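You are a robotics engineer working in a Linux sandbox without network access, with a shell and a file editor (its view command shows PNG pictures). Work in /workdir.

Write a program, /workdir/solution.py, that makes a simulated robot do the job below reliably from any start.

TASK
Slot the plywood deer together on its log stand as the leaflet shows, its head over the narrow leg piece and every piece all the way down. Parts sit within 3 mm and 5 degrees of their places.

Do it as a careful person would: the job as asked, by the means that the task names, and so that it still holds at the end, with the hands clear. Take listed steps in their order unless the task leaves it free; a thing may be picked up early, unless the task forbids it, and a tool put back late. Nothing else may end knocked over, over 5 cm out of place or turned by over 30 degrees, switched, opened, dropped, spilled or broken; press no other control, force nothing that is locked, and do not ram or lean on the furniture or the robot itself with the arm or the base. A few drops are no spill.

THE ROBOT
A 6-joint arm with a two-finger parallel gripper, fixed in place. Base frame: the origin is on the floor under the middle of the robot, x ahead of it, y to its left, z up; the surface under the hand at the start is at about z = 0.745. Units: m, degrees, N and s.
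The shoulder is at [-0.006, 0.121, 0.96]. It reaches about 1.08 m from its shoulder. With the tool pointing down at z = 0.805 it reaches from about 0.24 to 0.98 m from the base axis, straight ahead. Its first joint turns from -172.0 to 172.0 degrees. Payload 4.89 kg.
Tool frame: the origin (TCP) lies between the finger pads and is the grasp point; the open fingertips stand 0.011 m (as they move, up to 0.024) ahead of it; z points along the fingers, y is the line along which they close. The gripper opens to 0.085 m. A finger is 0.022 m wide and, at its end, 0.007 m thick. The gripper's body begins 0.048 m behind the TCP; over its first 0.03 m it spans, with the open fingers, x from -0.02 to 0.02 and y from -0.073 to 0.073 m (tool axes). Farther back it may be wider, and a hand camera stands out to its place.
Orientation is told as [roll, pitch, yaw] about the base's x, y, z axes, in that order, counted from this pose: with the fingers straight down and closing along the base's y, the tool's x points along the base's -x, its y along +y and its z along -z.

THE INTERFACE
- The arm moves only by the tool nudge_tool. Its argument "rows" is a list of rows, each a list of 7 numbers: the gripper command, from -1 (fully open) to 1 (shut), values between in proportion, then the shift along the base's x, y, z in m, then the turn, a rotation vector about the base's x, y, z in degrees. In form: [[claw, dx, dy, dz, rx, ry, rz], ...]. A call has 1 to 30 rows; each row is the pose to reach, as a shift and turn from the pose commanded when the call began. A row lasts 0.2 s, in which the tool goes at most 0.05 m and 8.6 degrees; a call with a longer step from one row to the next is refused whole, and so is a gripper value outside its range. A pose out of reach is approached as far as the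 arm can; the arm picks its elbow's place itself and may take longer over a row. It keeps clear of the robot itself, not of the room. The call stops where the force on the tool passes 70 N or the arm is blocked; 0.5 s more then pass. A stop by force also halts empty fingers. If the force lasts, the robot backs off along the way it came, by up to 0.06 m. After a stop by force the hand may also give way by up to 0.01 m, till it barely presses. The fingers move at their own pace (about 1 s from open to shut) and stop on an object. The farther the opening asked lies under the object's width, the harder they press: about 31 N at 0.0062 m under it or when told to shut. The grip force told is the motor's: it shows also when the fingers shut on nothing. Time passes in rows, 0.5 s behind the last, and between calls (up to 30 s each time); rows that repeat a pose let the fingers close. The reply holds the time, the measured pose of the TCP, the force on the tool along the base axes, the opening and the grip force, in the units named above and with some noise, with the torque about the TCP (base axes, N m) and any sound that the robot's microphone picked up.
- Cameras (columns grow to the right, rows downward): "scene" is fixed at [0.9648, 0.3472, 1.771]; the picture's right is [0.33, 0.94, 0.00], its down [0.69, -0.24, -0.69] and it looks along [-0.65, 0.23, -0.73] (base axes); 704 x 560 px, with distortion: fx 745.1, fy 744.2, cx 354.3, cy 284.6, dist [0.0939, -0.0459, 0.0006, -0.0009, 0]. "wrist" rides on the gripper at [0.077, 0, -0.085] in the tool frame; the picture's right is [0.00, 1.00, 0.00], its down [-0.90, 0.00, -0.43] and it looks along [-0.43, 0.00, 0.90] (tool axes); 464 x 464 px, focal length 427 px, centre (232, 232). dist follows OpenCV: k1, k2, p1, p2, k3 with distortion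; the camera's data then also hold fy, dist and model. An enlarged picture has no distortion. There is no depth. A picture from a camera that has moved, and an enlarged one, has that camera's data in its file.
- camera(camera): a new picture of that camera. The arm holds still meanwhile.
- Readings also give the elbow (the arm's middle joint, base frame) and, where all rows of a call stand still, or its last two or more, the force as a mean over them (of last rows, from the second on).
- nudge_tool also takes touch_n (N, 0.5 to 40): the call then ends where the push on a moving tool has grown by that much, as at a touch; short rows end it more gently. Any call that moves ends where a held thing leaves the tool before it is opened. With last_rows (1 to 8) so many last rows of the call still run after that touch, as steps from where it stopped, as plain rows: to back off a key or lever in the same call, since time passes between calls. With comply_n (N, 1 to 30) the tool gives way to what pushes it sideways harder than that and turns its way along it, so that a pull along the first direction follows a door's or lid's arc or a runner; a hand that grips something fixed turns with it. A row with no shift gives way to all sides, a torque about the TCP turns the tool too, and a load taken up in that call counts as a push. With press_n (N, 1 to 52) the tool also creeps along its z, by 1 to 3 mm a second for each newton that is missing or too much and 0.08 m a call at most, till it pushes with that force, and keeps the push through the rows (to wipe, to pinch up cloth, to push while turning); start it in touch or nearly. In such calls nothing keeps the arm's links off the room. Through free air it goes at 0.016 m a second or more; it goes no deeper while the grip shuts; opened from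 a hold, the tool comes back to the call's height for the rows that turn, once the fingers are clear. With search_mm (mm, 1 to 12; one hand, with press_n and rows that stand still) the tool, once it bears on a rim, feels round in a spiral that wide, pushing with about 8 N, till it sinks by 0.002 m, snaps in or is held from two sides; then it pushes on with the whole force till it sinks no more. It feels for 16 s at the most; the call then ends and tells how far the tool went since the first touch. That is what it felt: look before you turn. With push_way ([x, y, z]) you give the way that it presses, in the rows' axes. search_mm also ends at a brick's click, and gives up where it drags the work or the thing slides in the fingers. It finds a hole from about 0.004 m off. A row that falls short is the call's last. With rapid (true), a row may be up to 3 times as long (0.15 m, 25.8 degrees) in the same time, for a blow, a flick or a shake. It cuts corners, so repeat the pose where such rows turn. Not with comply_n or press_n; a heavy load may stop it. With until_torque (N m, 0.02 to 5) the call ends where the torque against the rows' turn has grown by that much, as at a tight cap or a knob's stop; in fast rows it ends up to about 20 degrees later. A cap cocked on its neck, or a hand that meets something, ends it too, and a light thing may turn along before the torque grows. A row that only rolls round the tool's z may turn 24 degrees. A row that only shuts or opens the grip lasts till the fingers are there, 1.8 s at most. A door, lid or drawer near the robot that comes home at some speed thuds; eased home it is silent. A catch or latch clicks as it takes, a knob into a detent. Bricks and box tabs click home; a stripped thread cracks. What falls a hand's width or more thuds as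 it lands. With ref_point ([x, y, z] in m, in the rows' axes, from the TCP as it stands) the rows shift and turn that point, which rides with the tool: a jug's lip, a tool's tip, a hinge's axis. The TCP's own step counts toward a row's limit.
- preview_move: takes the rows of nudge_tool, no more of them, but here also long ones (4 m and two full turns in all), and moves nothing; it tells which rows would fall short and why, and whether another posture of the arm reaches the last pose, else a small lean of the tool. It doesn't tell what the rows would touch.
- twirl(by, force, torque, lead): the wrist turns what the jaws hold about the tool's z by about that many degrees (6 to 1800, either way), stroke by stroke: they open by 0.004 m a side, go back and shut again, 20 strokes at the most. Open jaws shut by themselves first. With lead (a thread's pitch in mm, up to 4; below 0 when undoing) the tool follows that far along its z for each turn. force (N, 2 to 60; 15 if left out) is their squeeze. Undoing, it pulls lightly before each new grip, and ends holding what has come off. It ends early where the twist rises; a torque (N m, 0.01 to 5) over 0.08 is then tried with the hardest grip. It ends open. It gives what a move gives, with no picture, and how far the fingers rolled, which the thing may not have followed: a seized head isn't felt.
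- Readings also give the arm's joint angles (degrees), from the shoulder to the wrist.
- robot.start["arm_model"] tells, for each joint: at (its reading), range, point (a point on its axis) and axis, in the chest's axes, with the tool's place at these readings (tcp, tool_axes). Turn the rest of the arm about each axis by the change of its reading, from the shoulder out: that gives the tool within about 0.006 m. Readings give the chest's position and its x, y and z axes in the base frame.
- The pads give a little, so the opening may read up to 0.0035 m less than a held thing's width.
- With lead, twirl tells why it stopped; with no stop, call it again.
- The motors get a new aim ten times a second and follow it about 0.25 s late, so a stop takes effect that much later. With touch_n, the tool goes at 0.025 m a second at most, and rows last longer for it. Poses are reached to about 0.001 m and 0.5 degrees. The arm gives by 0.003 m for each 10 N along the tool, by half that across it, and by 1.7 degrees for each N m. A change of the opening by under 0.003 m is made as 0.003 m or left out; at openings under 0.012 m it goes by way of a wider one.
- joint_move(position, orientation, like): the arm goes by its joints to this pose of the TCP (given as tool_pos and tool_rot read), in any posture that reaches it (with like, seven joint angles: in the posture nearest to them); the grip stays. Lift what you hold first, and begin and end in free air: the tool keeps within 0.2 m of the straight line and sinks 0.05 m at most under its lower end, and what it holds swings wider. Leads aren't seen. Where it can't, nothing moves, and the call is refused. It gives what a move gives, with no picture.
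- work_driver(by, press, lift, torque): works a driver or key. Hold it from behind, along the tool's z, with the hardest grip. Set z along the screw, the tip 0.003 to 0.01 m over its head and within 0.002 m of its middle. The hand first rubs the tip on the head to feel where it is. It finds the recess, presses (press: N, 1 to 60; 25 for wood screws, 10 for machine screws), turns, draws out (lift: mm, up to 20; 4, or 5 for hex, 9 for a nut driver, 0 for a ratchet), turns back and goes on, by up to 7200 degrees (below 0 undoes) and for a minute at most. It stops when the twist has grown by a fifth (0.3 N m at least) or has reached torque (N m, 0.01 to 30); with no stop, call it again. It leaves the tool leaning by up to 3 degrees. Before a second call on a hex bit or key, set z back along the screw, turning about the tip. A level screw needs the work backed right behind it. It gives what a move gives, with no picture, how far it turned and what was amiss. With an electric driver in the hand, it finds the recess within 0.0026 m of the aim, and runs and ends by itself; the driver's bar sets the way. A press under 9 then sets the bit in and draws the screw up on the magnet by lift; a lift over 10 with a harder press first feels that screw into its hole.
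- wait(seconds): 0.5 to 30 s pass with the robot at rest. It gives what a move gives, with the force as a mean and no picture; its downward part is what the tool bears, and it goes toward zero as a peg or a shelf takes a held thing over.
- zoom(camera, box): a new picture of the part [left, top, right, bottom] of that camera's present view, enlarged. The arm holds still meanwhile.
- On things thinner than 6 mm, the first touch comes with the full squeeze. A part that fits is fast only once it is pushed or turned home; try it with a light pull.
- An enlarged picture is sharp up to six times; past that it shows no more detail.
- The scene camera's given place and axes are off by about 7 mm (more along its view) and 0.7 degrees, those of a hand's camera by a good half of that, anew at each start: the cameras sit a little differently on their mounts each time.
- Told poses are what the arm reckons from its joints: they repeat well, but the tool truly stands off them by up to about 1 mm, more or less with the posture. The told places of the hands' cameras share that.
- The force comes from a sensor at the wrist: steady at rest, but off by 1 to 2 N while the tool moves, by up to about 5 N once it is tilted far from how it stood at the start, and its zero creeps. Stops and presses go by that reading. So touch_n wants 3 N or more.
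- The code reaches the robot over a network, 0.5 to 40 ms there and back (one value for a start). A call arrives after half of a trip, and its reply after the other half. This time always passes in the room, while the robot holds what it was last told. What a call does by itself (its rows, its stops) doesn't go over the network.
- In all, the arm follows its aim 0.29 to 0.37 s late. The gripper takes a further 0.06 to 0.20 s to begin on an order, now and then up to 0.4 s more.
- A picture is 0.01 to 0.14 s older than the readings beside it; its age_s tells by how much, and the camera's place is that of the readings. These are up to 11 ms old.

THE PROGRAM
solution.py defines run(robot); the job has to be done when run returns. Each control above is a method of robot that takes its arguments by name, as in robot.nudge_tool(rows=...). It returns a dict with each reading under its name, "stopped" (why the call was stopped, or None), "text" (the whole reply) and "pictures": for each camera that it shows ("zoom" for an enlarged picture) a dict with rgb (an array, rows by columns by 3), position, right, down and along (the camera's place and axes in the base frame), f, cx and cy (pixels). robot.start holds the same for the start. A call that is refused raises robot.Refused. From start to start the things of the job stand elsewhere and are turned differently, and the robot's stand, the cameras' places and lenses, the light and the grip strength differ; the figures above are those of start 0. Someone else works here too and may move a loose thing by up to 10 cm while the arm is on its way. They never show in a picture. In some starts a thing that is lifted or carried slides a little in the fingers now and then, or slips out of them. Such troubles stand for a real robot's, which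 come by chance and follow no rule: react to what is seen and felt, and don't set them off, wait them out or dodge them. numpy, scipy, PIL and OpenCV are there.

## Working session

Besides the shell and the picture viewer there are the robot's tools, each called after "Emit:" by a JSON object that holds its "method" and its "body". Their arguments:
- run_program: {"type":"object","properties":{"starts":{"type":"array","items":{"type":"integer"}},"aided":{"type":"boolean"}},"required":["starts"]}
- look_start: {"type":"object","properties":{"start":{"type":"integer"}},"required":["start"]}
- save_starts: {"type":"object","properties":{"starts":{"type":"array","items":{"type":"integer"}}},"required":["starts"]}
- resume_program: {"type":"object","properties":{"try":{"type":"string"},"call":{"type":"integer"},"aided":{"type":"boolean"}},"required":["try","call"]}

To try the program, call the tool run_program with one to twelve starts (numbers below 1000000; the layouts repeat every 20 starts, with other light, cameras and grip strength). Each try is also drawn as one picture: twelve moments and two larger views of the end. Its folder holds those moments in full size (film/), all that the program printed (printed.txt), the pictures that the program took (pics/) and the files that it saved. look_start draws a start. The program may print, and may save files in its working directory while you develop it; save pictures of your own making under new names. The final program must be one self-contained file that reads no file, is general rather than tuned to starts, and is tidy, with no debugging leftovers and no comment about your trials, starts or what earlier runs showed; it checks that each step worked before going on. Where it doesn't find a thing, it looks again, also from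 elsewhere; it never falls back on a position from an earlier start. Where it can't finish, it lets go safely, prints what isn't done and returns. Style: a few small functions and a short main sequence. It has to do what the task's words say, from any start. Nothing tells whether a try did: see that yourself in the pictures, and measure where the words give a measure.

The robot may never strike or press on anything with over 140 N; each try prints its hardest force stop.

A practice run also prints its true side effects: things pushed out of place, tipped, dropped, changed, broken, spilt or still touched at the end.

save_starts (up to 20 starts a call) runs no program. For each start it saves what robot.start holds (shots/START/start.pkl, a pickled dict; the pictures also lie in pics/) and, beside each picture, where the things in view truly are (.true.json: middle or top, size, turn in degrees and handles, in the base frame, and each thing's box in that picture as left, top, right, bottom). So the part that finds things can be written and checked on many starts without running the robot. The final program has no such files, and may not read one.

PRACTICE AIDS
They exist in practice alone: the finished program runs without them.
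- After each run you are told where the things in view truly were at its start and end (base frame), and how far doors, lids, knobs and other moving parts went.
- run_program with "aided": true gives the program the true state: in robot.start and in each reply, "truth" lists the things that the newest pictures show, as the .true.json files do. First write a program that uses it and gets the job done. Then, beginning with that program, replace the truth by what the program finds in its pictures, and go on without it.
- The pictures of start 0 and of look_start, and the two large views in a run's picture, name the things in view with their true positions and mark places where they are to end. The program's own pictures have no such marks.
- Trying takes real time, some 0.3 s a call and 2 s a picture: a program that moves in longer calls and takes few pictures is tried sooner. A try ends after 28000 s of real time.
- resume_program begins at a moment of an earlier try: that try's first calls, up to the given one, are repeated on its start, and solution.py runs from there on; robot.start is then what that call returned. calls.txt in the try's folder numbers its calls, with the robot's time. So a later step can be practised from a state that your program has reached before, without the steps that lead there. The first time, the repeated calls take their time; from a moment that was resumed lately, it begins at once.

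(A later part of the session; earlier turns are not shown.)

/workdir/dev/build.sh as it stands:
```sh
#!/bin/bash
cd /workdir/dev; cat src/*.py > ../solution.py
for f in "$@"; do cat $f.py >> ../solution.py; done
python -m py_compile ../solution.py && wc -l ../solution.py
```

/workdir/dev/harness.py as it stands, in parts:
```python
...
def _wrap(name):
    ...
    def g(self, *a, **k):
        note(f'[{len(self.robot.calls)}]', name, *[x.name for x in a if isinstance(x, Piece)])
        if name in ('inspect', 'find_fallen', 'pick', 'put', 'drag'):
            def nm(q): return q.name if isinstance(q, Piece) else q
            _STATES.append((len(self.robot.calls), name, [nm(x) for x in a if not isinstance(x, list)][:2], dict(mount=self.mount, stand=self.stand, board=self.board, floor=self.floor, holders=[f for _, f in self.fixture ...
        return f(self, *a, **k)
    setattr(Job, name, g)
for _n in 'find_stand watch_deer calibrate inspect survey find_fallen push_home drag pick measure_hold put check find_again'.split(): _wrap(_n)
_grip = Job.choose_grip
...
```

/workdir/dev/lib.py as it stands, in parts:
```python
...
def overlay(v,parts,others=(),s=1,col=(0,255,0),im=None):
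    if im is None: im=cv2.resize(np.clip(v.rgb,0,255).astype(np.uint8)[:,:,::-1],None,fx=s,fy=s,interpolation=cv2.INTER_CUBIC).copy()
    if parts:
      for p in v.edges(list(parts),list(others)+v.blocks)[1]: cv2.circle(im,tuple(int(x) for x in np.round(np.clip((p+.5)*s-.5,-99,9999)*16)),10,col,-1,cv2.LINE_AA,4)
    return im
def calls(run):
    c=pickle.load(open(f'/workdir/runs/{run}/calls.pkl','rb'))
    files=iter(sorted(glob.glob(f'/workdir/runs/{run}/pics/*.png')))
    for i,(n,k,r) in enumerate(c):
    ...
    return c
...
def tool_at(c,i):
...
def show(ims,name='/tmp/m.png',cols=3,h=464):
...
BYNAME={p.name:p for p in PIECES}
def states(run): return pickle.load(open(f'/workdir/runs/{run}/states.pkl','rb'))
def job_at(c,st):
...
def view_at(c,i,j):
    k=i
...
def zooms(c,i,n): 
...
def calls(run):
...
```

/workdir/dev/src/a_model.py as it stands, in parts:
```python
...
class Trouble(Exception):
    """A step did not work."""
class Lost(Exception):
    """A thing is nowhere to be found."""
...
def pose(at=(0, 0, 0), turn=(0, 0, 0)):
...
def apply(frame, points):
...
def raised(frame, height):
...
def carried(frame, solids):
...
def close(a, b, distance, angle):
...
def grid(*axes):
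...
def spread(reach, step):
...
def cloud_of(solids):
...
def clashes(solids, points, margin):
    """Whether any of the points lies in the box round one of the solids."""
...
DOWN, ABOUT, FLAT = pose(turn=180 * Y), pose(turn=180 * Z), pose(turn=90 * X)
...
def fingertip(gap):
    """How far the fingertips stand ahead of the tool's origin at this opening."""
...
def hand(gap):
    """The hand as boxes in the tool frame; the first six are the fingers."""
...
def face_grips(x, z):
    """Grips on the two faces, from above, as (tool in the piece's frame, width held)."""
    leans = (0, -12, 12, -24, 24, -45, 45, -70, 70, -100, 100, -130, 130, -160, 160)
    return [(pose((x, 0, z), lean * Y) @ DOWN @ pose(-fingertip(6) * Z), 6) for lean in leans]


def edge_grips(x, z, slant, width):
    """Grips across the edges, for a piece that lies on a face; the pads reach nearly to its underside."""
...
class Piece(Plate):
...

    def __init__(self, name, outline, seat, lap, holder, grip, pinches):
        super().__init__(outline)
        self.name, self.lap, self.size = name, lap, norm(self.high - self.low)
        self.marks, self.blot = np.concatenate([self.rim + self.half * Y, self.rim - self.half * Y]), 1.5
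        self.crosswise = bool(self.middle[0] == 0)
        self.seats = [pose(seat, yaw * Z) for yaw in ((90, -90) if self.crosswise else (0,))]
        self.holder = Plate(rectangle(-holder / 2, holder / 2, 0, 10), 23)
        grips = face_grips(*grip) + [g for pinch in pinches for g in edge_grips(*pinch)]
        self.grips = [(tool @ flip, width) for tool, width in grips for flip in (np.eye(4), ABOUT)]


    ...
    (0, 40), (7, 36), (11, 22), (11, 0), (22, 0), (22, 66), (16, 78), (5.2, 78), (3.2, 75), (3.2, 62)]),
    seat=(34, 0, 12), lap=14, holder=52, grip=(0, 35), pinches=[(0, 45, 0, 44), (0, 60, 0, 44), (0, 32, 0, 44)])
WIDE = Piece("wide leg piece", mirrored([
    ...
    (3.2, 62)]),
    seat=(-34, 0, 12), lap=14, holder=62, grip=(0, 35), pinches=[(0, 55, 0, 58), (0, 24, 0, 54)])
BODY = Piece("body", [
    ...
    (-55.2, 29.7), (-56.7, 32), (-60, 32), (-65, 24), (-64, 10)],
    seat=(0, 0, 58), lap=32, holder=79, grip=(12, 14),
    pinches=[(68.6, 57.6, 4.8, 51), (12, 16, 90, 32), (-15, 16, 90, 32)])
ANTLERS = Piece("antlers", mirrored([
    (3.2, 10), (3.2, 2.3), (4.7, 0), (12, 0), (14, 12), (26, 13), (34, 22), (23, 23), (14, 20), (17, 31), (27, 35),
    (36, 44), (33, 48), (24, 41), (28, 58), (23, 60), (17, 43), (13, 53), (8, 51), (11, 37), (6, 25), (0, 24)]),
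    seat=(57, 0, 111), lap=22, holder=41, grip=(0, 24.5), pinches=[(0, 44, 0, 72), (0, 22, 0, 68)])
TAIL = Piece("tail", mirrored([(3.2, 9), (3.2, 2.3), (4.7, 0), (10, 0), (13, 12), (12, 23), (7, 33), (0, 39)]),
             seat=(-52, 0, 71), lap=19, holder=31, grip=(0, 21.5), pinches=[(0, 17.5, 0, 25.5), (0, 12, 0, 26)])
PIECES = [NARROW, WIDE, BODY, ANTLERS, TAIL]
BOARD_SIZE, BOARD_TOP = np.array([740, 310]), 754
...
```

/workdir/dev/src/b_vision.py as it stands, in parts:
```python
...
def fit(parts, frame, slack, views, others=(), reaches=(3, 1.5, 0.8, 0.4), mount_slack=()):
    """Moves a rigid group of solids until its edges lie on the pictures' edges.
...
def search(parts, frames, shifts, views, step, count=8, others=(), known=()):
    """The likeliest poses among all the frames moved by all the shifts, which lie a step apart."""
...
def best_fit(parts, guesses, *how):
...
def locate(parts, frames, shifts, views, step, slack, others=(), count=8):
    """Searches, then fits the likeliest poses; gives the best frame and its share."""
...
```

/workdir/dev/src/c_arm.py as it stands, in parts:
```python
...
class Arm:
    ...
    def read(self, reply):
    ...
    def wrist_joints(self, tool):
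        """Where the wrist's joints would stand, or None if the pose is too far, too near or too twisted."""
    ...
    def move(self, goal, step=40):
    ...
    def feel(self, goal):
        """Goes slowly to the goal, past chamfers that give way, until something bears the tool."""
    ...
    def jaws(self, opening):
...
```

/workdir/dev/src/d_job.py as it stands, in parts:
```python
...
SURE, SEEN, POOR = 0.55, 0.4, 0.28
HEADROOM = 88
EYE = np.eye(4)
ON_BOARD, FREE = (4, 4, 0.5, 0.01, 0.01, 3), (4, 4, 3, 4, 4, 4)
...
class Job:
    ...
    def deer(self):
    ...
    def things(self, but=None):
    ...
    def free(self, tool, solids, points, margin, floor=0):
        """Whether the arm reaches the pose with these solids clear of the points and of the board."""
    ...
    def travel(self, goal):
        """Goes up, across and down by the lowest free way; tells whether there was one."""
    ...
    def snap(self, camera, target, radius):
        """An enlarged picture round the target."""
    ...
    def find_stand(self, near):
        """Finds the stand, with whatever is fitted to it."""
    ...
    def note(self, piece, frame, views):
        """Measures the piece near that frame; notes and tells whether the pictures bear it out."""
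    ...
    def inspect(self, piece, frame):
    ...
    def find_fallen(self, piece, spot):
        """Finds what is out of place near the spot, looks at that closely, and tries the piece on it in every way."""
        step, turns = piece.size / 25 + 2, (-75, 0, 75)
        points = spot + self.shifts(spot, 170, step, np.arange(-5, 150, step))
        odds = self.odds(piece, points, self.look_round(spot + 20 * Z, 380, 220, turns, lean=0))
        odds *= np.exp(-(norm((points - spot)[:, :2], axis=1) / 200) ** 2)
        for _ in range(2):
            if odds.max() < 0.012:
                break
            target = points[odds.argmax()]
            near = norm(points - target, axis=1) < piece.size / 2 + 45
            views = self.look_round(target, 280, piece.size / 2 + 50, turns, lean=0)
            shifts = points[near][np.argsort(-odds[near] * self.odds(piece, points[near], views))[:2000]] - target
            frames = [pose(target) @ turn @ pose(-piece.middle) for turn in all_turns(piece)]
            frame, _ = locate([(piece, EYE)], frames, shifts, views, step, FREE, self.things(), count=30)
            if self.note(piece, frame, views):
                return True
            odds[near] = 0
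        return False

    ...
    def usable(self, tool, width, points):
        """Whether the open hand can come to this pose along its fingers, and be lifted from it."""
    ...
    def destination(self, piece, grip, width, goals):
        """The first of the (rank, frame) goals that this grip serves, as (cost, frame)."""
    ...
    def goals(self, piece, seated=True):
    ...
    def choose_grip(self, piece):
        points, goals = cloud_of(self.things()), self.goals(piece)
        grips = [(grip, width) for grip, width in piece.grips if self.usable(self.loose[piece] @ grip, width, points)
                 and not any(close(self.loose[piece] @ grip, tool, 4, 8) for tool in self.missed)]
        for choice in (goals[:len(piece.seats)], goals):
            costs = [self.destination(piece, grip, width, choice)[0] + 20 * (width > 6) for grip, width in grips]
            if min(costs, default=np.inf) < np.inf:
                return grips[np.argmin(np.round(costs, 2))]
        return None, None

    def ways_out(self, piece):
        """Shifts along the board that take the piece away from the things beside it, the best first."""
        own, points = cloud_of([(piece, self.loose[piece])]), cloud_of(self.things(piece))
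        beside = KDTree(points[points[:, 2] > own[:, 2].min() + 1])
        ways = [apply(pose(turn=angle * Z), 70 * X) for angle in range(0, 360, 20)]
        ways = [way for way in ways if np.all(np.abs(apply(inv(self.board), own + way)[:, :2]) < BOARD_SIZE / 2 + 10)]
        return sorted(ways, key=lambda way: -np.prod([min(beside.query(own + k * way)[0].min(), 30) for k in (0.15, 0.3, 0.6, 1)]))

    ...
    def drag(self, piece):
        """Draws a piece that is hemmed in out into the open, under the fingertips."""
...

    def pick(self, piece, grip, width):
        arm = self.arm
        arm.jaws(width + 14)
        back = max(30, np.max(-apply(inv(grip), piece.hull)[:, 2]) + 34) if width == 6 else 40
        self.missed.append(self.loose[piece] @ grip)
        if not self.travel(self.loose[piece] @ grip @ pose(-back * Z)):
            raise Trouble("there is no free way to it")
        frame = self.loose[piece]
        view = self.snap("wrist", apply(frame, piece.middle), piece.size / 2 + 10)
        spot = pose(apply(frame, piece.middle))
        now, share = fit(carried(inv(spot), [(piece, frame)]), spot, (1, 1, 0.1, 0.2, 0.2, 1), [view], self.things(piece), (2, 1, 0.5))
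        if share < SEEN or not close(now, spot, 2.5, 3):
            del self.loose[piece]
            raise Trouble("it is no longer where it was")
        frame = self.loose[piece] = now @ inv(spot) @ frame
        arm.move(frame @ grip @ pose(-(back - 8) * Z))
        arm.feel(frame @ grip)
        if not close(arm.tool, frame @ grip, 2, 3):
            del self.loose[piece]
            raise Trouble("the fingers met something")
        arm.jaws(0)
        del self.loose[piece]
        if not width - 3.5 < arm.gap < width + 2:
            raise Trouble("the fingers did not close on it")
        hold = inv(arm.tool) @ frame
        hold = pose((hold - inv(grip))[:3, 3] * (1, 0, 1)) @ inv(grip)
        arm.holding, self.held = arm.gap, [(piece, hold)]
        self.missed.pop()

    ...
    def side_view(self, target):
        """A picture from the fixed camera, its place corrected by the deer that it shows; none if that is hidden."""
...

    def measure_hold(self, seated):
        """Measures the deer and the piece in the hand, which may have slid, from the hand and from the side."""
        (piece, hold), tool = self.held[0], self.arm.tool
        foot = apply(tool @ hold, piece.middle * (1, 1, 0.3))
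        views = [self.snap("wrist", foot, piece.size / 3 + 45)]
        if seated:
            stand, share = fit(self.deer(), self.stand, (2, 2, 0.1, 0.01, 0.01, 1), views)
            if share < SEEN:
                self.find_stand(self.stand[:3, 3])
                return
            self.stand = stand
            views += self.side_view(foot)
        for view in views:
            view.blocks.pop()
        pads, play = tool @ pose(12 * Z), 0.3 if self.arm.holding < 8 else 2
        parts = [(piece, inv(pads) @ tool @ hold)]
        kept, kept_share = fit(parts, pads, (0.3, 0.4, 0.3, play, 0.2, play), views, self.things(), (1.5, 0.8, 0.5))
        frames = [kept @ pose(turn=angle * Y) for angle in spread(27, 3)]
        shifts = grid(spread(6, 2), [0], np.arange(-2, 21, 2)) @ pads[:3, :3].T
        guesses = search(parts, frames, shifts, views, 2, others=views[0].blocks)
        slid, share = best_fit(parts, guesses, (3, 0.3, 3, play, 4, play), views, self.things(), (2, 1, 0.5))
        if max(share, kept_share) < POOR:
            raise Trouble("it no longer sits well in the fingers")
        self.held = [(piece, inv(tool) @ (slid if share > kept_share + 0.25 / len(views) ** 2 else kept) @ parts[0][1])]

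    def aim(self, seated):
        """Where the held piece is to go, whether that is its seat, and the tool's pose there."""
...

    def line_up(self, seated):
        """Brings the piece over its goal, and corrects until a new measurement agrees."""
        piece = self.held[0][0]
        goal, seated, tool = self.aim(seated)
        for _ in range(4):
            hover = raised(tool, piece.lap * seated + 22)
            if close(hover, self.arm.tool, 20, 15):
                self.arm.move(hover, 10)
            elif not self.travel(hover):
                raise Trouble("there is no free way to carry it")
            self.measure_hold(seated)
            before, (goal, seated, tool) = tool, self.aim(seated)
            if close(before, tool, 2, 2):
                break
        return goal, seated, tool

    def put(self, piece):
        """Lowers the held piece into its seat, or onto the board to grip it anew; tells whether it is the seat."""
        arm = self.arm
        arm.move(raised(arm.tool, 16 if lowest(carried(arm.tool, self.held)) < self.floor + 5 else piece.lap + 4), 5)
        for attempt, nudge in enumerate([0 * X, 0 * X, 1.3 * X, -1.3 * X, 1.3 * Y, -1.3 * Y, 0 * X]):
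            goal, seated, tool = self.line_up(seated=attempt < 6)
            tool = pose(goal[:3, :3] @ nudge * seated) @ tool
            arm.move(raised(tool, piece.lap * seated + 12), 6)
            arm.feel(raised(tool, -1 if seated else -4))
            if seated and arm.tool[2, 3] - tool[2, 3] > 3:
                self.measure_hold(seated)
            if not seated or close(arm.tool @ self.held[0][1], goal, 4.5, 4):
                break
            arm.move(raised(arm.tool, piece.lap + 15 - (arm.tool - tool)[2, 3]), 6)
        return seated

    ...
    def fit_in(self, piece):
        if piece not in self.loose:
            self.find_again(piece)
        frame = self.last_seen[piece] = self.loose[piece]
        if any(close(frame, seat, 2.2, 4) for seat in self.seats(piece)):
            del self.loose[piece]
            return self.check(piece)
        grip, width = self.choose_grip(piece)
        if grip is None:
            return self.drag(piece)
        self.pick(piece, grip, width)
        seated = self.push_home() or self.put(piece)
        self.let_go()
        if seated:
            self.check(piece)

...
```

```bash
cd /workdir/dev; python - <<'E'
p='src/d_job.py'; s=open(p).read()
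a=s.index('    def ways_out'); b=s.index('    def pick')
s=s[:a]+'''    def ways_out(self, own, points):
        """Headings along the board that take a piece's own points away from the others, the best first."""
        beside, rooms = KDTree(points[points[:, 2] > own[:, 2].min() + 1]), {}
        for heading in range(0, 360, 15):
            way = apply(pose(turn=heading * Z), SHOVE * X)
            gaps = [min(beside.query(own + share * way)[0].min(), 35) for share in (0.15, 0.3, 0.6, 1, 1)]
            if min(gaps) > 2 and np.all(np.abs(apply(inv(self.board), own.mean(0) + way)[:2]) < BOARD_SIZE / 2 - 15):
                rooms[heading] = np.prod(gaps)
        return sorted(rooms, key=rooms.get, reverse=True)

    def choose_shove(self, piece):
        """The tool's poses at the start and the end of a push with shut fingers that brings the piece into the open."""
        own, points = cloud_of([(piece, self.loose[piece])]), cloud_of(self.things(piece))
        middle = (*own.mean(0)[:2], max(own[:, 2].min(), self.floor) + 2.5 + fingertip(0))
        for heading, yaw, aside in product(self.ways_out(own, points), SHOVE_YAWS, (0, 6, -6)):
            line = [pose(middle, heading * Z) @ pose((x, aside, 0), yaw * Z) @ DOWN for x in range(-110, SHOVE, 5)]
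            touch = np.argmax([clashes(carried(tool, hand(0)), own, 2) for tool in line])
            stroke = line[max(touch - 1, 0):touch + SHOVE // 5]
            if all(self.free(tool, hand(0), points, 2) for tool in [*stroke, raised(stroke[0], 30)]):
                return stroke[0], stroke[-1]
        raise Lost(f"there is no way to get at the {piece.name}")

    # handling

    def shove(self, piece):
        """Pushes a piece that is hemmed in out into the open."""
        arm, (start, end) = self.arm, self.choose_shove(piece)
        arm.jaws(0)
        if not self.travel(raised(start, 30)):
            raise Trouble("there is no free way to it")
        del self.loose[piece]
        arm.feel(start)
        arm.feel(pose((end - start)[:3, 3]) @ arm.tool)
        self.last_seen[piece] = pose((arm.tool - start)[:3, 3]) @ self.last_seen[piece]
        arm.move(raised(pose(0.05 * (start - end)[:3, 3]) @ arm.tool, 40), 15)

'''+s[b:]
s=s.replace("return self.drag(piece)","return self.shove(piece)")
s=s.replace("HEADROOM = 88\n","HEADROOM, SHOVE = 88, 60\nSHOVE_YAWS = (90, -90, 0, 180, 60, -60, 120, -120, 30, -30, 150, -150)\n")
s=s.replace('''            frame, _ = locate([(piece, EYE)], frames, shifts, views, step, FREE, self.things(), count=30)
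            if self.note(piece, frame, views):
''','''            frame, share = locate([(piece, EYE)], frames, shifts, views, step, FREE, self.things(), count=30)
            if self.note(piece, frame, views) or share > SURE and self.inspect(piece, frame):
''')
open(p,'w').write(s)
p='src/a_model.py'; s=open(p).read()
s=s.replace("holder, grip, pinches):","holder, grips, pinches):")
s=s.replace("        grips = face_grips(*grip) + [g for pinch in pinches for g in edge_grips(*pinch)]\n","        grips = [g for at in grips for g in face_grips(*at)] + [g for at in pinches for g in edge_grips(*at)]\n")
s=s.replace("holder=52, grip=(0, 35), pinches","holder=52, grips=[(0, 35), (14, 45), (-14, 45)],\n    pinches")
s=s.replace("holder=62, grip=(0, 35), pinches","holder=62, grips=[(0, 35), (18, 45), (-18, 45)],\n    pinches")
s=s.replace("grip=(12, 14),","grips=[(12, 14), (-15, 14), (55, 40)],")
s=s.replace("holder=41, grip=(0, 24.5), pinches","holder=41, grips=[(0, 24.5), (19, 32), (-19, 32)],\n    pinches")
s=s.replace("grip=(0, 21.5)","grips=[(0, 21.5)]")
open(p,'w').write(s)
E
sed -i "s/'put', 'drag')/'put', 'shove')/; s/push_home drag/push_home shove/" harness.py
cat > /tmp/b.py <<'E'
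exec(open('/workdir/dev/lib.py').read())
for s in (40,43,48,49,52,56,57,58):
    run=f'025_start{s}'; c=calls(run); S=states(run); prev=None
    for n,st in enumerate(S):
        if st[1]!='drag': continue
        piece=BYNAME[st[2][0]]; j=job_at(c,st); t=time.time(); g,w=j.choose_grip(piece); f=j.loose[piece]; t1=time.time()
        print(s,st[0],piece.name[:6],apply(f,piece.middle).round(0),end=' ')
        if g is not None: print('grip',w,(f@g)[:3,2],'dest',j.destination(piece,g,w,j.goals(piece))[0],end=' ')
        try: a,b=j.choose_shove(piece); print('shove',(a[:3,3]-apply(f,piece.middle)).round(0),(b-a)[:3,3].round(0),round(t1-t),round(time.time()-t1))
        except Lost as e: print(e)
E
python /tmp/b.py
```

```text
40 74 narrow [ 50. 725. 757.] shove [56. 15. 24.] [-58. -16.   0.] 0 0
40 100 narrow [ 35. 721. 757.] shove [56. 15. 24.] [-58. -16.   0.] 0 0
40 114 narrow [ 32. 720. 757.] shove [56. 15. 24.] [-58. -16.   0.] 0 0
40 141 narrow [  9. 723. 757.] shove [56. 15. 24.] [-58. -16.   0.] 0 0
40 155 narrow [  6. 722. 756.] shove [56. 15. 25.] [-58. -16.   0.] 0 0
40 169 narrow [  2. 721. 757.] shove [56. 15. 24.] [-58. -16.   0.] 0 0
40 183 narrow [ -2. 721. 755.] shove [49. 20. 26.] [-52. -30.   0.] 0 0
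40 415 tail [335. 683. 758.] shove [-27. -17.  24.] [52. 30.  0.] 0 0
43 292 antler [391. 729. 844.] there is no way to get at the antlers
43 399 antler [391. 730. 844.] there is no way to get at the antlers
49 78 narrow [511. 724. 757.] shove [ 35. -46.  24.] [-42.  42.   0.] 0 0
49 104 narrow [507. 689. 758.] shove [ 14. -56.  23.] [-16.  58.   0.] 0 0
58 78 narrow [396. 676. 757.] shove [ -0. -57.  24.] [ 0. 60.  0.] 0 0
58 108 narrow [400. 696. 757.] shove [ -0. -57.  23.] [ 0. 60.  0.] 0 0
58 137 narrow [405. 717. 757.] shove [ 14. -56.  24.] [-16.  58.   0.] 0 0
```

```bash
cd /workdir/dev; cat > /tmp/b.py <<'E'
exec(open('/workdir/dev/lib.py').read())
run='025_start43'; c=calls(run); S=states(run)
st=[x for x in S if x[1]=='drag'][0]; j=job_at(c,st); piece=ANTLERS; f=j.loose[piece]; print((inv(j.stand)@f).round(2)); pts=cloud_of(j.things())
for k,(g,w) in enumerate(piece.grips):
    t=f@g
    if j.arm.wrist_joints(t) is None: continue
    H=hand(min(w+14,85)); bad=[[n for n,(p,fr) in enumerate(carried(t@pose(-b*Z),H)) if clashes([(p,fr)],pts,0.3)] for b in (0,15,30,50)]
    print(k,w,t[:3,2].round(2),bad,j.usable(t,w,pts), j.destination(piece,g,w,j.goals(piece))[0] if j.usable(t,w,pts) else '')
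E
python /tmp/b.py
```

```text
[[  0.     0.69   0.72  18.85]
 [  1.     0.    -0.     1.05]
 [ -0.     0.72  -0.69 110.69]
 [  0.     0.     0.     1.  ]]
26 6 [ 0.68  0.33 -0.65] [[0, 1, 3, 4, 6], [], [], []] False 
27 6 [ 0.68  0.33 -0.65] [[0, 1, 3, 4, 6], [], [], []] False 
29 6 [ 0.67 -0.35 -0.65] [[0, 1, 3, 4, 6], [], [], []] False 
56 6 [ 0.68  0.33 -0.65] [[0, 1, 2, 3, 6], [0, 1, 3, 6], [], []] False 
57 6 [ 0.68  0.33 -0.65] [[0, 3, 4, 5, 6], [0, 3, 4, 6], [], []] False 
59 6 [ 0.67 -0.35 -0.65] [[3], [], [], []] False 
86 6 [ 0.68  0.33 -0.65] [[0], [], [], []] False 
87 6 [ 0.68  0.33 -0.65] [[3], [], [], []] False 
89 6 [ 0.67 -0.35 -0.65] [[0, 3, 4, 5, 6], [0, 3, 4, 6], [], []] False 
102 72 [-0.69  0.   -0.72] [[], [], [], []] False 
103 72 [-0.69  0.   -0.72] [[], [], [], []] False 
118 68 [-0.69  0.   -0.72] [[], [], [], []] False 
119 68 [-0.69  0.   -0.72] [[], [], [], []] False 
```

```bash
cd /workdir/dev; sed -i 's/grips=\[(0, 24.5), (19, 32), (-19, 32)\]/grips=[(0, 24.5), (20, 22), (-20, 22)]/; s/-130, 130, -160, 160)/-130, 130, -160, 160, 180)/' src/a_model.py; python /tmp/b.py | grep -v False; cd ..; dev/build.sh harness drops
```

```text
[[  0.     0.69   0.72  18.85]
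 [  1.     0.    -0.     1.05]
 [ -0.     0.72  -0.69 110.69]
 [  0.     0.     0.     1.  ]]
61 6 [ 0.67 -0.35 -0.65] [[], [], [], []] True 290.5049191433528
90 6 [ 0.68  0.33 -0.65] [[], [], [], []] True 290.6928550501327
91 6 [ 0.68  0.33 -0.65] [[], [], [], []] True 290.51329253414906
1122 ../solution.py
```

```bash
cd /workdir/dev; python - <<'E'
p='src/d_job.py'; s=open(p).read()
s=s.replace("return grips[np.argmin(np.round(costs, 2))]","return grips[np.argmin(costs + 0.01 * np.arange(len(costs)))]")
open(p,'w').write(s)
E
awk '/^\[221\]/{n++} n>=1' ../runs/025_start40/log.txt | head -n 11 | cut -c1-130;  awk '/^\[261\]/{n++} n>=1' ../runs/025_start40/log.txt | head -n 14 | cut -c1-130; awk '/^\[150\] put/{n++} n>=1' ../runs/024_start44/log.txt | head -n 8 | cut -c1-130; cat > /tmp/b.py <<'E'
exec(open('/workdir/dev/lib.py').read())
ims=[]
for run,i in (('025_start40',228),('025_start40',270),('024_start44',150)):
    c=calls(run); S=states(run); st=[x for x in S if x[1]=='put' and x[0]==i][0]; j=job_at(c,st)
    for k in zooms(c,i,2):
        v=view_at(c,k,j); t=tool_at(c,k)
        if c[k][1]['camera']=='scene': ims.append(overlay(v,[]))
        else: ims.append(overlay(v,carried(t,j.held)))
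show(ims,cols=4,h=420)
E
python /tmp/b.py
```

```text
[221] pick narrow leg piece
    fit narrowx1 v1 0.94 (-103.5 682.7 757.8 89.6 10.2 10.6) d(0.1 -0.4 0 -0.1 -0.2 -0.2)
[228] push_home
[228] put narrow leg piece
[233] measure_hold
    fit logx1 v1 0.95 (201.1 730 754.3 0 0 0.3) d(0.5 -0.1 0 0 0 0.1)
    fit logx1 v1 0.84 (202.9 748 755.6 -0.2 0.1 0) d(1.8 0 1.3 -0.2 0.1 -0.3)*
    fit narrowx1 v2 0.00 (234.6 731.2 801.9 0.7 1 -90.3) d(-0.3 -0.2 0.1 -1.2 0.1 -0.2)
    fit narrowx1 v2 0.14 (220.6 730.1 792.8 -6.6 7.1 -89.1) d(-0.9 -0.2 1.2 1.2 -0.4 0)*
[235] TROUBLE it no longer sits well in the fingers
[239] find_again narrow leg piece
[261] pick narrow leg piece
    fit narrowx1 v1 0.73 (348.8 773.1 769.1 92.6 -40 -35.2) d(-0.2 -0.9 0.1 0 -0.1 -0.2)
[270] push_home
[270] put narrow leg piece
[276] measure_hold
    fit logx1 v1 0.48 (202.3 729.7 754.2 0 0 0.6) d(1.8 -0.6 0 0 0 0.4)
    fit logx1 v1 0.98 (207.8 724.1 762.3 -0.1 -0.3 -0.1) d(5.4 -2.7 8.1 -0.1 -0.3 -0.7)
    fit narrowx1 v2 0.14 (235.6 730.6 802.1 0.2 -0.4 90.8) d(-0.3 0 0.4 -0.7 0 -0.2)
    fit narrowx1 v2 0.68 (238.2 730.7 801.7 0.5 -0.2 91.9) d(0.2 -0.2 0.2 -0.8 0.3 -0.7)
[282] check narrow leg piece
[282] watch_deer
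    fit narrowx2 v2 0.62 (200 729.7 754.5 0 0 -0.1) d(-2.3 0.1 0.3 0 0 -0.7)
    fit narrowx1 v2 0.79 (234.1 729.8 767.2 -0.1 -0.1 90.0) d(0 0.3 0.4 0.1 -0.1 0.0)
    grip [0] 6 (370.4 770.2 813.7 -0.3 179.9 -0.2)
[150] put antlers
[155] measure_hold
    fit bodyx4 v1 0.95 (199 677.3 754.5 0 0 1.6) d(0 -2.2 -0.1 0 0 0.4)
    fit bodyx4 v1 0.71 (183.6 674.4 753.8 -0.2 0.6 0.9) d(-0.4 0.1 -0.7 -0.2 0.6 -0.7)
    fit antlerx1 v2 0.00 (256.4 680.6 908.9 0.3 -0.4 90.8) d(0.1 -0.9 0.3 0.1 -0.1 0.5)
    fit antlerx1 v2 0.00 (243.7 680.6 911.4 14.8 14.4 88.5) d(2.3 0.3 -1.4 1 0.7 1.2)*
[157] TROUBLE it no longer sits well in the fingers
[161] find_again antlers
```

View /tmp/m.png

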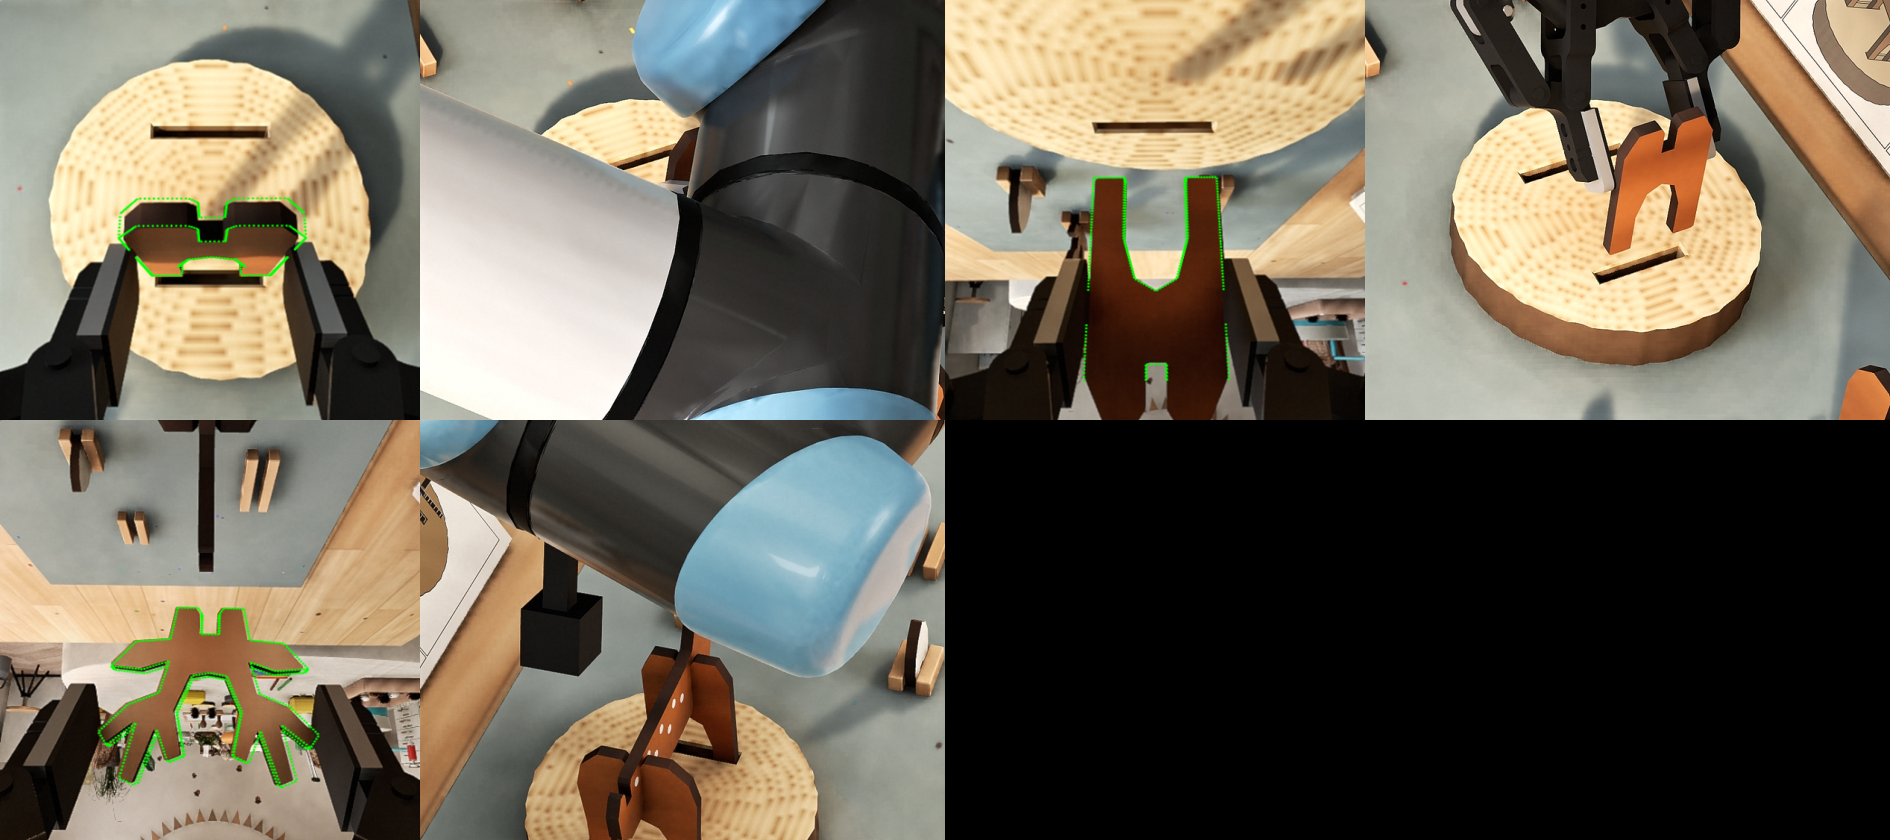

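```bash
cd /workdir/dev; python - <<'E'
p='src/d_job.py'; s=open(p).read()
a=s.index('    def measure_hold'); b=s.index('    def aim')
s=s[:a]+'''    def fit_hold(self, views):
        """Measures the held piece, which may have slid between the pads; tells whether the pictures show it."""
        (piece, hold), tool, things = self.held[0], self.arm.tool, self.things()
        pads, play = tool @ pose(12 * Z), 0.3 if self.arm.holding < 8 else 2
        own = inv(pads) @ tool @ hold
        kept, kept_share = fit([(piece, own)], pads, (0.3, 0.4, 0.3, play, 0.2, play), views, things, (1.5, 0.8, 0.5))
        frames = [kept @ pose(turn=angle * Y) for angle in spread(27, 3)]
        shifts = grid(spread(6, 2), [0], np.arange(-2, 21, 2)) @ pads[:3, :3].T
        guesses = search([(piece, own)], frames, shifts, views, 2, others=views[0].blocks)
        slid, share = best_fit([(piece, own)], guesses, (3, 0.3, 3, play, 4, play), views, things, (2, 1, 0.5))
        if max(share, kept_share) < POOR:
            return False
        self.held = [(piece, inv(tool) @ (slid if share > kept_share + 0.25 / len(views) ** 2 else kept) @ own)]
        return True

    def measure_hold(self, seated):
        """Measures the deer and the piece in the hand, from the hand and, if the arm is not in the way, from the side."""
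        piece, hold = self.held[0]
        foot = apply(self.arm.tool @ hold, piece.middle * (1, 1, 0.3))
        views = [self.snap("wrist", foot, piece.size / 3 + 45)]
        stand, share = fit(self.deer(), self.stand, (2, 2, 0.1, 0.01, 0.01, 1), views)
        if seated and share > SEEN:
            self.stand = stand
            views += self.side_view(foot)
        for view in views:
            view.blocks.pop()
        if not (self.fit_hold(views) or self.fit_hold(views[:1])):
            raise Trouble("it no longer sits well in the fingers")
        if seated and share <= SEEN:
            self.find_stand(self.stand[:3, 3])

'''+s[b:]
a=s.index('    def line_up'); b=s.index('    def put')
s=s[:a]+'''    def carry(self, goal):
        if close(goal, self.arm.tool, 20, 15):
            self.arm.move(goal, 7)
        elif not self.travel(goal):
            raise Trouble("there is no free way to carry it")

    def line_up(self, seated):
        """Brings the piece over its goal, and corrects until a new measurement agrees."""
        piece = self.held[0][0]
        goal, seated, tool = self.aim(seated)
        for _ in range(4):
            self.carry(raised(tool, piece.lap * seated + 22))
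            self.measure_hold(seated)
            before, (goal, seated, tool) = tool, self.aim(seated)
            if close(before, tool, 2, 2):
                break
        return goal, seated, tool

'''+s[b:]
s=s.replace("arm.move(raised(tool, piece.lap * seated + 12), 6)","self.carry(raised(tool, piece.lap * seated + 12))")
open(p,'w').write(s)
E
cd ..; dev/build.sh harness drops
```

```text
1130 ../solution.py
```

Emit:
{"method": "run_program", "body": {"starts": [40,43,58,42,46,47,50,51,53,54]}}

```text
start 40: the program ran to its end; ended at 622 s after 255 calls; force stops 0; side effects: none; picture: runs/026_start40/film.png
truly, at the start (base frame, m): narrow leg piece middle [0.03, 0.665, 0.793], turned 0.0 degrees; wide leg piece middle [0.37, 0.77, 0.793], turned 0.0 degrees; deer body middle [0.0, 0.77, 0.791], turned 0.0 degrees; antler piece middle [0.435, 0.665, 0.784], turned 0.0 degrees; deer tail middle [0.34, 0.645, 0.773], turned 0.0 degrees
truly, at the end (base frame, m): narrow leg piece middle [0.235, 0.729, 0.805], turned 90.0 degrees; wide leg piece middle [0.166, 0.73, 0.805], turned 90.0 degrees; deer body middle [0.215, 0.729, 0.849], turned 0.0 degrees; antler piece middle [0.257, 0.73, 0.895], turned -90.0 degrees; deer tail middle [0.149, 0.73, 0.845], turned 90.0 degrees; slotted log stand middle [0.201, 0.729, 0.767], turned 0.0 degrees; deer kit board middle [0.2, 0.695, 0.754], turned 0.0 degrees; deer leaflet middle [0.2, 0.985, 0.878], turned 0.0 degrees
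narrow leg piece: drop
antlers: drop
tail: drop
cpu 135 calls 256

start 43: the program ran to its end; ended at 2025 s after 520 calls; force stops 0; side effects: none; picture: runs/026_start43/film.png
truly, at the start (base frame, m): narrow leg piece middle [0.18, 0.665, 0.793], turned 0.0 degrees; wide leg piece middle [0.52, 0.77, 0.793], turned 0.0 degrees; deer body middle [0.15, 0.77, 0.791], turned 0.0 degrees; antler piece middle [0.585, 0.665, 0.784], turned 0.0 degrees; deer tail middle [0.49, 0.645, 0.773], turned 0.0 degrees; deer kit board middle [0.35, 0.695, 0.754], turned 0.0 degrees; slotted log stand middle [0.35, 0.729, 0.767], turned 0.0 degrees
truly, at the end (base frame, m): narrow leg piece middle [0.384, 0.73, 0.805], turned 90.0 degrees; wide leg piece middle [0.279, 0.864, 0.754], turned 93.0 degrees; antler piece middle [0.585, 0.665, 0.784], turned 0.0 degrees; deer tail middle [0.49, 0.645, 0.773], turned 0.0 degrees; slotted log stand middle [0.35, 0.729, 0.767], turned 0.0 degrees; deer kit board middle [0.35, 0.695, 0.754], turned 0.0 degrees; deer leaflet middle [0.359, 0.996, 0.878], turned 0.0 degrees
wide leg piece: drop
wide leg piece: the fingers did not close on it
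wide leg piece: it is no longer where it was
wide leg piece: the fingers did not close on it
es, **options)
  File "solution.py", line 508, in send
    reply = self.robot.nudge_tool(rows=np.array(rows).tolist(), **options)
  File "solution.py", line 1066, in call
    if len(s.calls) > _MAX: raise RuntimeError('too many calls')
                            ^^^^^^^^^^^^^^^^^^^^^^^^^^^^^^^^^^^^
RuntimeError: too many calls

cpu 1027 calls 521

start 58: the program ran to its end; ended at 863 s after 335 calls; force stops 0; side effects: none; picture: runs/026_start58/film.png
truly, at the start (base frame, m): narrow leg piece middle [0.13, 0.615, 0.793], turned 0.0 degrees; wide leg piece middle [0.47, 0.72, 0.793], turned 0.0 degrees; deer body middle [0.1, 0.72, 0.791], turned 0.0 degrees; antler piece middle [0.535, 0.615, 0.784], turned 0.0 degrees; deer tail middle [0.44, 0.595, 0.773], turned 0.0 degrees; deer kit board middle [0.3, 0.645, 0.754], turned 0.0 degrees; slotted log stand middle [0.3, 0.679, 0.767], turned 0.0 degrees
truly, at the end (base frame, m): narrow leg piece middle [0.334, 0.68, 0.805], turned 90.0 degrees; wide leg piece middle [0.266, 0.68, 0.805], turned 90.0 degrees; deer body middle [0.314, 0.68, 0.849], turned 0.0 degrees; antler piece middle [0.357, 0.68, 0.895], turned 90.0 degrees; deer tail middle [0.248, 0.68, 0.844], turned 91.0 degrees; slotted log stand middle [0.3, 0.679, 0.767], turned 0.0 degrees; deer kit board middle [0.3, 0.645, 0.754], turned 0.0 degrees; deer leaflet middle [0.327, 0.944, 0.878], turned -1.0 degrees
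narrow leg piece: drop
body: drop
antlers: it slipped out of the fingers
tail: drop
tail: it is no longer where it was
cpu 208 calls 336

start 42: the program ran to its end; ended at 793 s after 274 calls; force stops 0; side effects: none; picture: runs/026_start42/film.png
truly, at the start (base frame, m): narrow leg piece middle [0.03, 0.715, 0.793], turned 0.0 degrees; wide leg piece middle [0.37, 0.82, 0.793], turned 0.0 degrees; deer body middle [0.0, 0.82, 0.791], turned 0.0 degrees; antler piece middle [0.435, 0.715, 0.784], turned 0.0 degrees; deer tail middle [0.34, 0.695, 0.773], turned 0.0 degrees; deer kit board middle [0.2, 0.745, 0.754], turned 0.0 degrees; slotted log stand middle [0.2, 0.779, 0.767], turned 0.0 degrees
truly, at the end (base frame, m): narrow leg piece middle [0.234, 0.779, 0.805], turned 90.0 degrees; wide leg piece middle [0.166, 0.78, 0.805], turned 90.0 degrees; deer body middle [0.215, 0.779, 0.849], turned -1.0 degrees; antler piece middle [0.257, 0.779, 0.895], turned -91.0 degrees; deer tail middle [0.148, 0.78, 0.844], turned -91.0 degrees; slotted log stand middle [0.2, 0.779, 0.767], turned 0.0 degrees; deer kit board middle [0.2, 0.745, 0.754], turned 0.0 degrees; deer leaflet middle [0.2, 1.035, 0.878], turned 0.0 degrees
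narrow leg piece: drop
antlers: drop
cpu 270 calls 275

start 46: the program ran to its end; ended at 563 s after 247 calls; force stops 0; side effects: none; picture: runs/026_start46/film.png
truly, at the start (base frame, m): narrow leg piece middle [0.03, 0.665, 0.793], turned 0.0 degrees; wide leg piece middle [0.37, 0.77, 0.793], turned 0.0 degrees; deer body middle [0.0, 0.77, 0.791], turned 0.0 degrees; antler piece middle [0.435, 0.665, 0.784], turned 0.0 degrees; deer tail middle [0.34, 0.645, 0.773], turned 0.0 degrees; slotted log stand middle [0.2, 0.729, 0.767], turned 0.0 degrees; deer kit board middle [0.2, 0.695, 0.754], turned 0.0 degrees
truly, at the end (base frame, m): narrow leg piece middle [0.233, 0.73, 0.805], turned 90.0 degrees; wide leg piece middle [0.165, 0.73, 0.805], turned 90.0 degrees; deer body middle [0.213, 0.73, 0.849], turned 0.0 degrees; antler piece middle [0.256, 0.73, 0.895], turned 90.0 degrees; deer tail middle [0.147, 0.73, 0.844], turned -89.0 degrees; slotted log stand middle [0.199, 0.729, 0.767], turned 0.0 degrees; deer kit board middle [0.2, 0.695, 0.754], turned 0.0 degrees; deer leaflet middle [0.21, 0.987, 0.878], turned 0.0 degrees
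narrow leg piece: drop
body: drop
tail: drop
cpu 101 calls 248

start 47: the program ran to its end; ended at 651 s after 263 calls; force stops 0; side effects: none; picture: runs/026_start47/film.png
truly, at the start (base frame, m): narrow leg piece middle [0.18, 0.615, 0.793], turned 0.0 degrees; wide leg piece middle [0.52, 0.72, 0.793], turned 0.0 degrees; deer body middle [0.15, 0.72, 0.791], turned 0.0 degrees; antler piece middle [0.585, 0.615, 0.784], turned 0.0 degrees; deer tail middle [0.49, 0.595, 0.773], turned 0.0 degrees
truly, at the end (base frame, m): narrow leg piece middle [0.384, 0.68, 0.805], turned -90.0 degrees; wide leg piece middle [0.316, 0.679, 0.805], turned 91.0 degrees; deer body middle [0.364, 0.679, 0.849], turned 0.0 degrees; antler piece middle [0.407, 0.68, 0.895], turned 90.0 degrees; deer tail middle [0.298, 0.679, 0.845], turned 92.0 degrees; slotted log stand middle [0.35, 0.678, 0.767], turned 1.0 degrees; deer kit board middle [0.35, 0.645, 0.754], turned 0.0 degrees; deer leaflet middle [0.288, 0.941, 0.878], turned -1.0 degrees
narrow leg piece: drop
narrow leg piece: it slipped out of the fingers
wide leg piece: drop
antlers: drop
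cpu 129 calls 264

start 50: the program ran to its end; ended at 1491 s after 419 calls; force stops 0; side effects: none; picture: runs/026_start50/film.png
truly, at the start (base frame, m): narrow leg piece middle [0.13, 0.615, 0.793], turned 0.0 degrees; wide leg piece middle [0.47, 0.72, 0.793], turned 0.0 degrees; deer body middle [0.1, 0.72, 0.791], turned 0.0 degrees; antler piece middle [0.535, 0.615, 0.784], turned 0.0 degrees; deer tail middle [0.44, 0.595, 0.773], turned 0.0 degrees
truly, at the end (base frame, m): narrow leg piece middle [0.335, 0.679, 0.805], turned 90.0 degrees; deer body middle [0.315, 0.679, 0.849], turned 0.0 degrees; antler piece middle [0.327, 0.712, 0.783], turned -174.0 degrees; deer tail middle [0.44, 0.595, 0.773], turned 0.0 degrees; deer kit board middle [0.3, 0.645, 0.754], turned 0.0 degrees; slotted log stand middle [0.301, 0.678, 0.767], turned 0.0 degrees
wide leg piece: drop
antlers: drop
antlers: it slipped out of the fingers
the antlers is nowhere in sight
Not fitted: antlers, tail
cpu 696 calls 420

start 51: the program ran to its end; ended at 1276 s after 429 calls; force stops 0; side effects: none; picture: runs/026_start51/film.png
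truly, at the start (base frame, m): narrow leg piece middle [0.18, 0.615, 0.793], turned 0.0 degrees; wide leg piece middle [0.52, 0.72, 0.793], turned 0.0 degrees; deer body middle [0.15, 0.72, 0.791], turned 0.0 degrees; antler piece middle [0.585, 0.615, 0.784], turned 0.0 degrees; deer tail middle [0.49, 0.595, 0.773], turned 0.0 degrees; slotted log stand middle [0.35, 0.679, 0.767], turned 0.0 degrees; deer kit board middle [0.35, 0.645, 0.754], turned 0.0 degrees
truly, at the end (base frame, m): narrow leg piece middle [0.384, 0.68, 0.805], turned 90.0 degrees; wide leg piece middle [0.316, 0.68, 0.805], turned 90.0 degrees; deer body middle [0.364, 0.68, 0.849], turned 0.0 degrees; antler piece middle [0.406, 0.68, 0.895], turned 89.0 degrees; deer tail middle [0.297, 0.681, 0.844], turned 90.0 degrees; slotted log stand middle [0.35, 0.679, 0.767], turned 0.0 degrees; deer kit board middle [0.35, 0.645, 0.754], turned 0.0 degrees; deer leaflet middle [0.376, 0.934, 0.878], turned 2.0 degrees
narrow leg piece: drop
antlers: drop
tail: drop
cpu 465 calls 430

start 53: the program ran to its end; ended at 528 s after 218 calls; force stops 0; side effects: none; picture: runs/026_start53/film.png
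truly, at the start (base frame, m): narrow leg piece middle [0.08, 0.665, 0.793], turned 0.0 degrees; wide leg piece middle [0.42, 0.77, 0.793], turned 0.0 degrees; deer body middle [0.05, 0.77, 0.791], turned 0.0 degrees; antler piece middle [0.485, 0.665, 0.784], turned 0.0 degrees; deer tail middle [0.39, 0.645, 0.773], turned 0.0 degrees; deer kit board middle [0.25, 0.695, 0.754], turned 0.0 degrees; slotted log stand middle [0.25, 0.729, 0.767], turned 0.0 degrees
truly, at the end (base frame, m): narrow leg piece middle [0.284, 0.73, 0.805], turned -90.0 degrees; wide leg piece middle [0.216, 0.73, 0.805], turned 90.0 degrees; deer body middle [0.264, 0.73, 0.849], turned 0.0 degrees; antler piece middle [0.307, 0.73, 0.895], turned 90.0 degrees; deer tail middle [0.198, 0.73, 0.845], turned 90.0 degrees; slotted log stand middle [0.25, 0.729, 0.767], turned 0.0 degrees; deer kit board middle [0.25, 0.695, 0.754], turned 0.0 degrees; deer leaflet middle [0.226, 0.992, 0.878], turned 1.0 degrees
narrow leg piece: drop
wide leg piece: drop
antlers: it slipped out of the fingers
cpu 98 calls 219

start 54: the program ran to its end; ended at 1334 s after 343 calls; force stops 0; side effects: none; picture: runs/026_start54/film.png
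truly, at the start (base frame, m): narrow leg piece middle [0.13, 0.615, 0.793], turned 0.0 degrees; wide leg piece middle [0.47, 0.72, 0.793], turned 0.0 degrees; deer body middle [0.1, 0.72, 0.791], turned 0.0 degrees; antler piece middle [0.535, 0.615, 0.784], turned 0.0 degrees; deer tail middle [0.44, 0.595, 0.773], turned 0.0 degrees; slotted log stand middle [0.3, 0.679, 0.767], turned 0.0 degrees; deer kit board middle [0.3, 0.645, 0.754], turned 0.0 degrees
truly, at the end (base frame, m): narrow leg piece middle [0.334, 0.693, 0.8], turned 90.0 degrees; wide leg piece middle [0.47, 0.72, 0.793], turned 0.0 degrees; deer body middle [0.1, 0.72, 0.791], turned 0.0 degrees; antler piece middle [0.535, 0.615, 0.784], turned 0.0 degrees; deer tail middle [0.44, 0.595, 0.773], turned 0.0 degrees; deer kit board middle [0.3, 0.645, 0.754], turned 0.0 degrees; slotted log stand middle [0.3, 0.679, 0.767], turned 0.0 degrees
narrow leg piece: drop
narrow leg piece: it slipped out of the fingers
the narrow leg piece is nowhere in sight
Not fitted: narrow leg piece, wide leg piece, body, antlers, tail
cpu 676 calls 344
```

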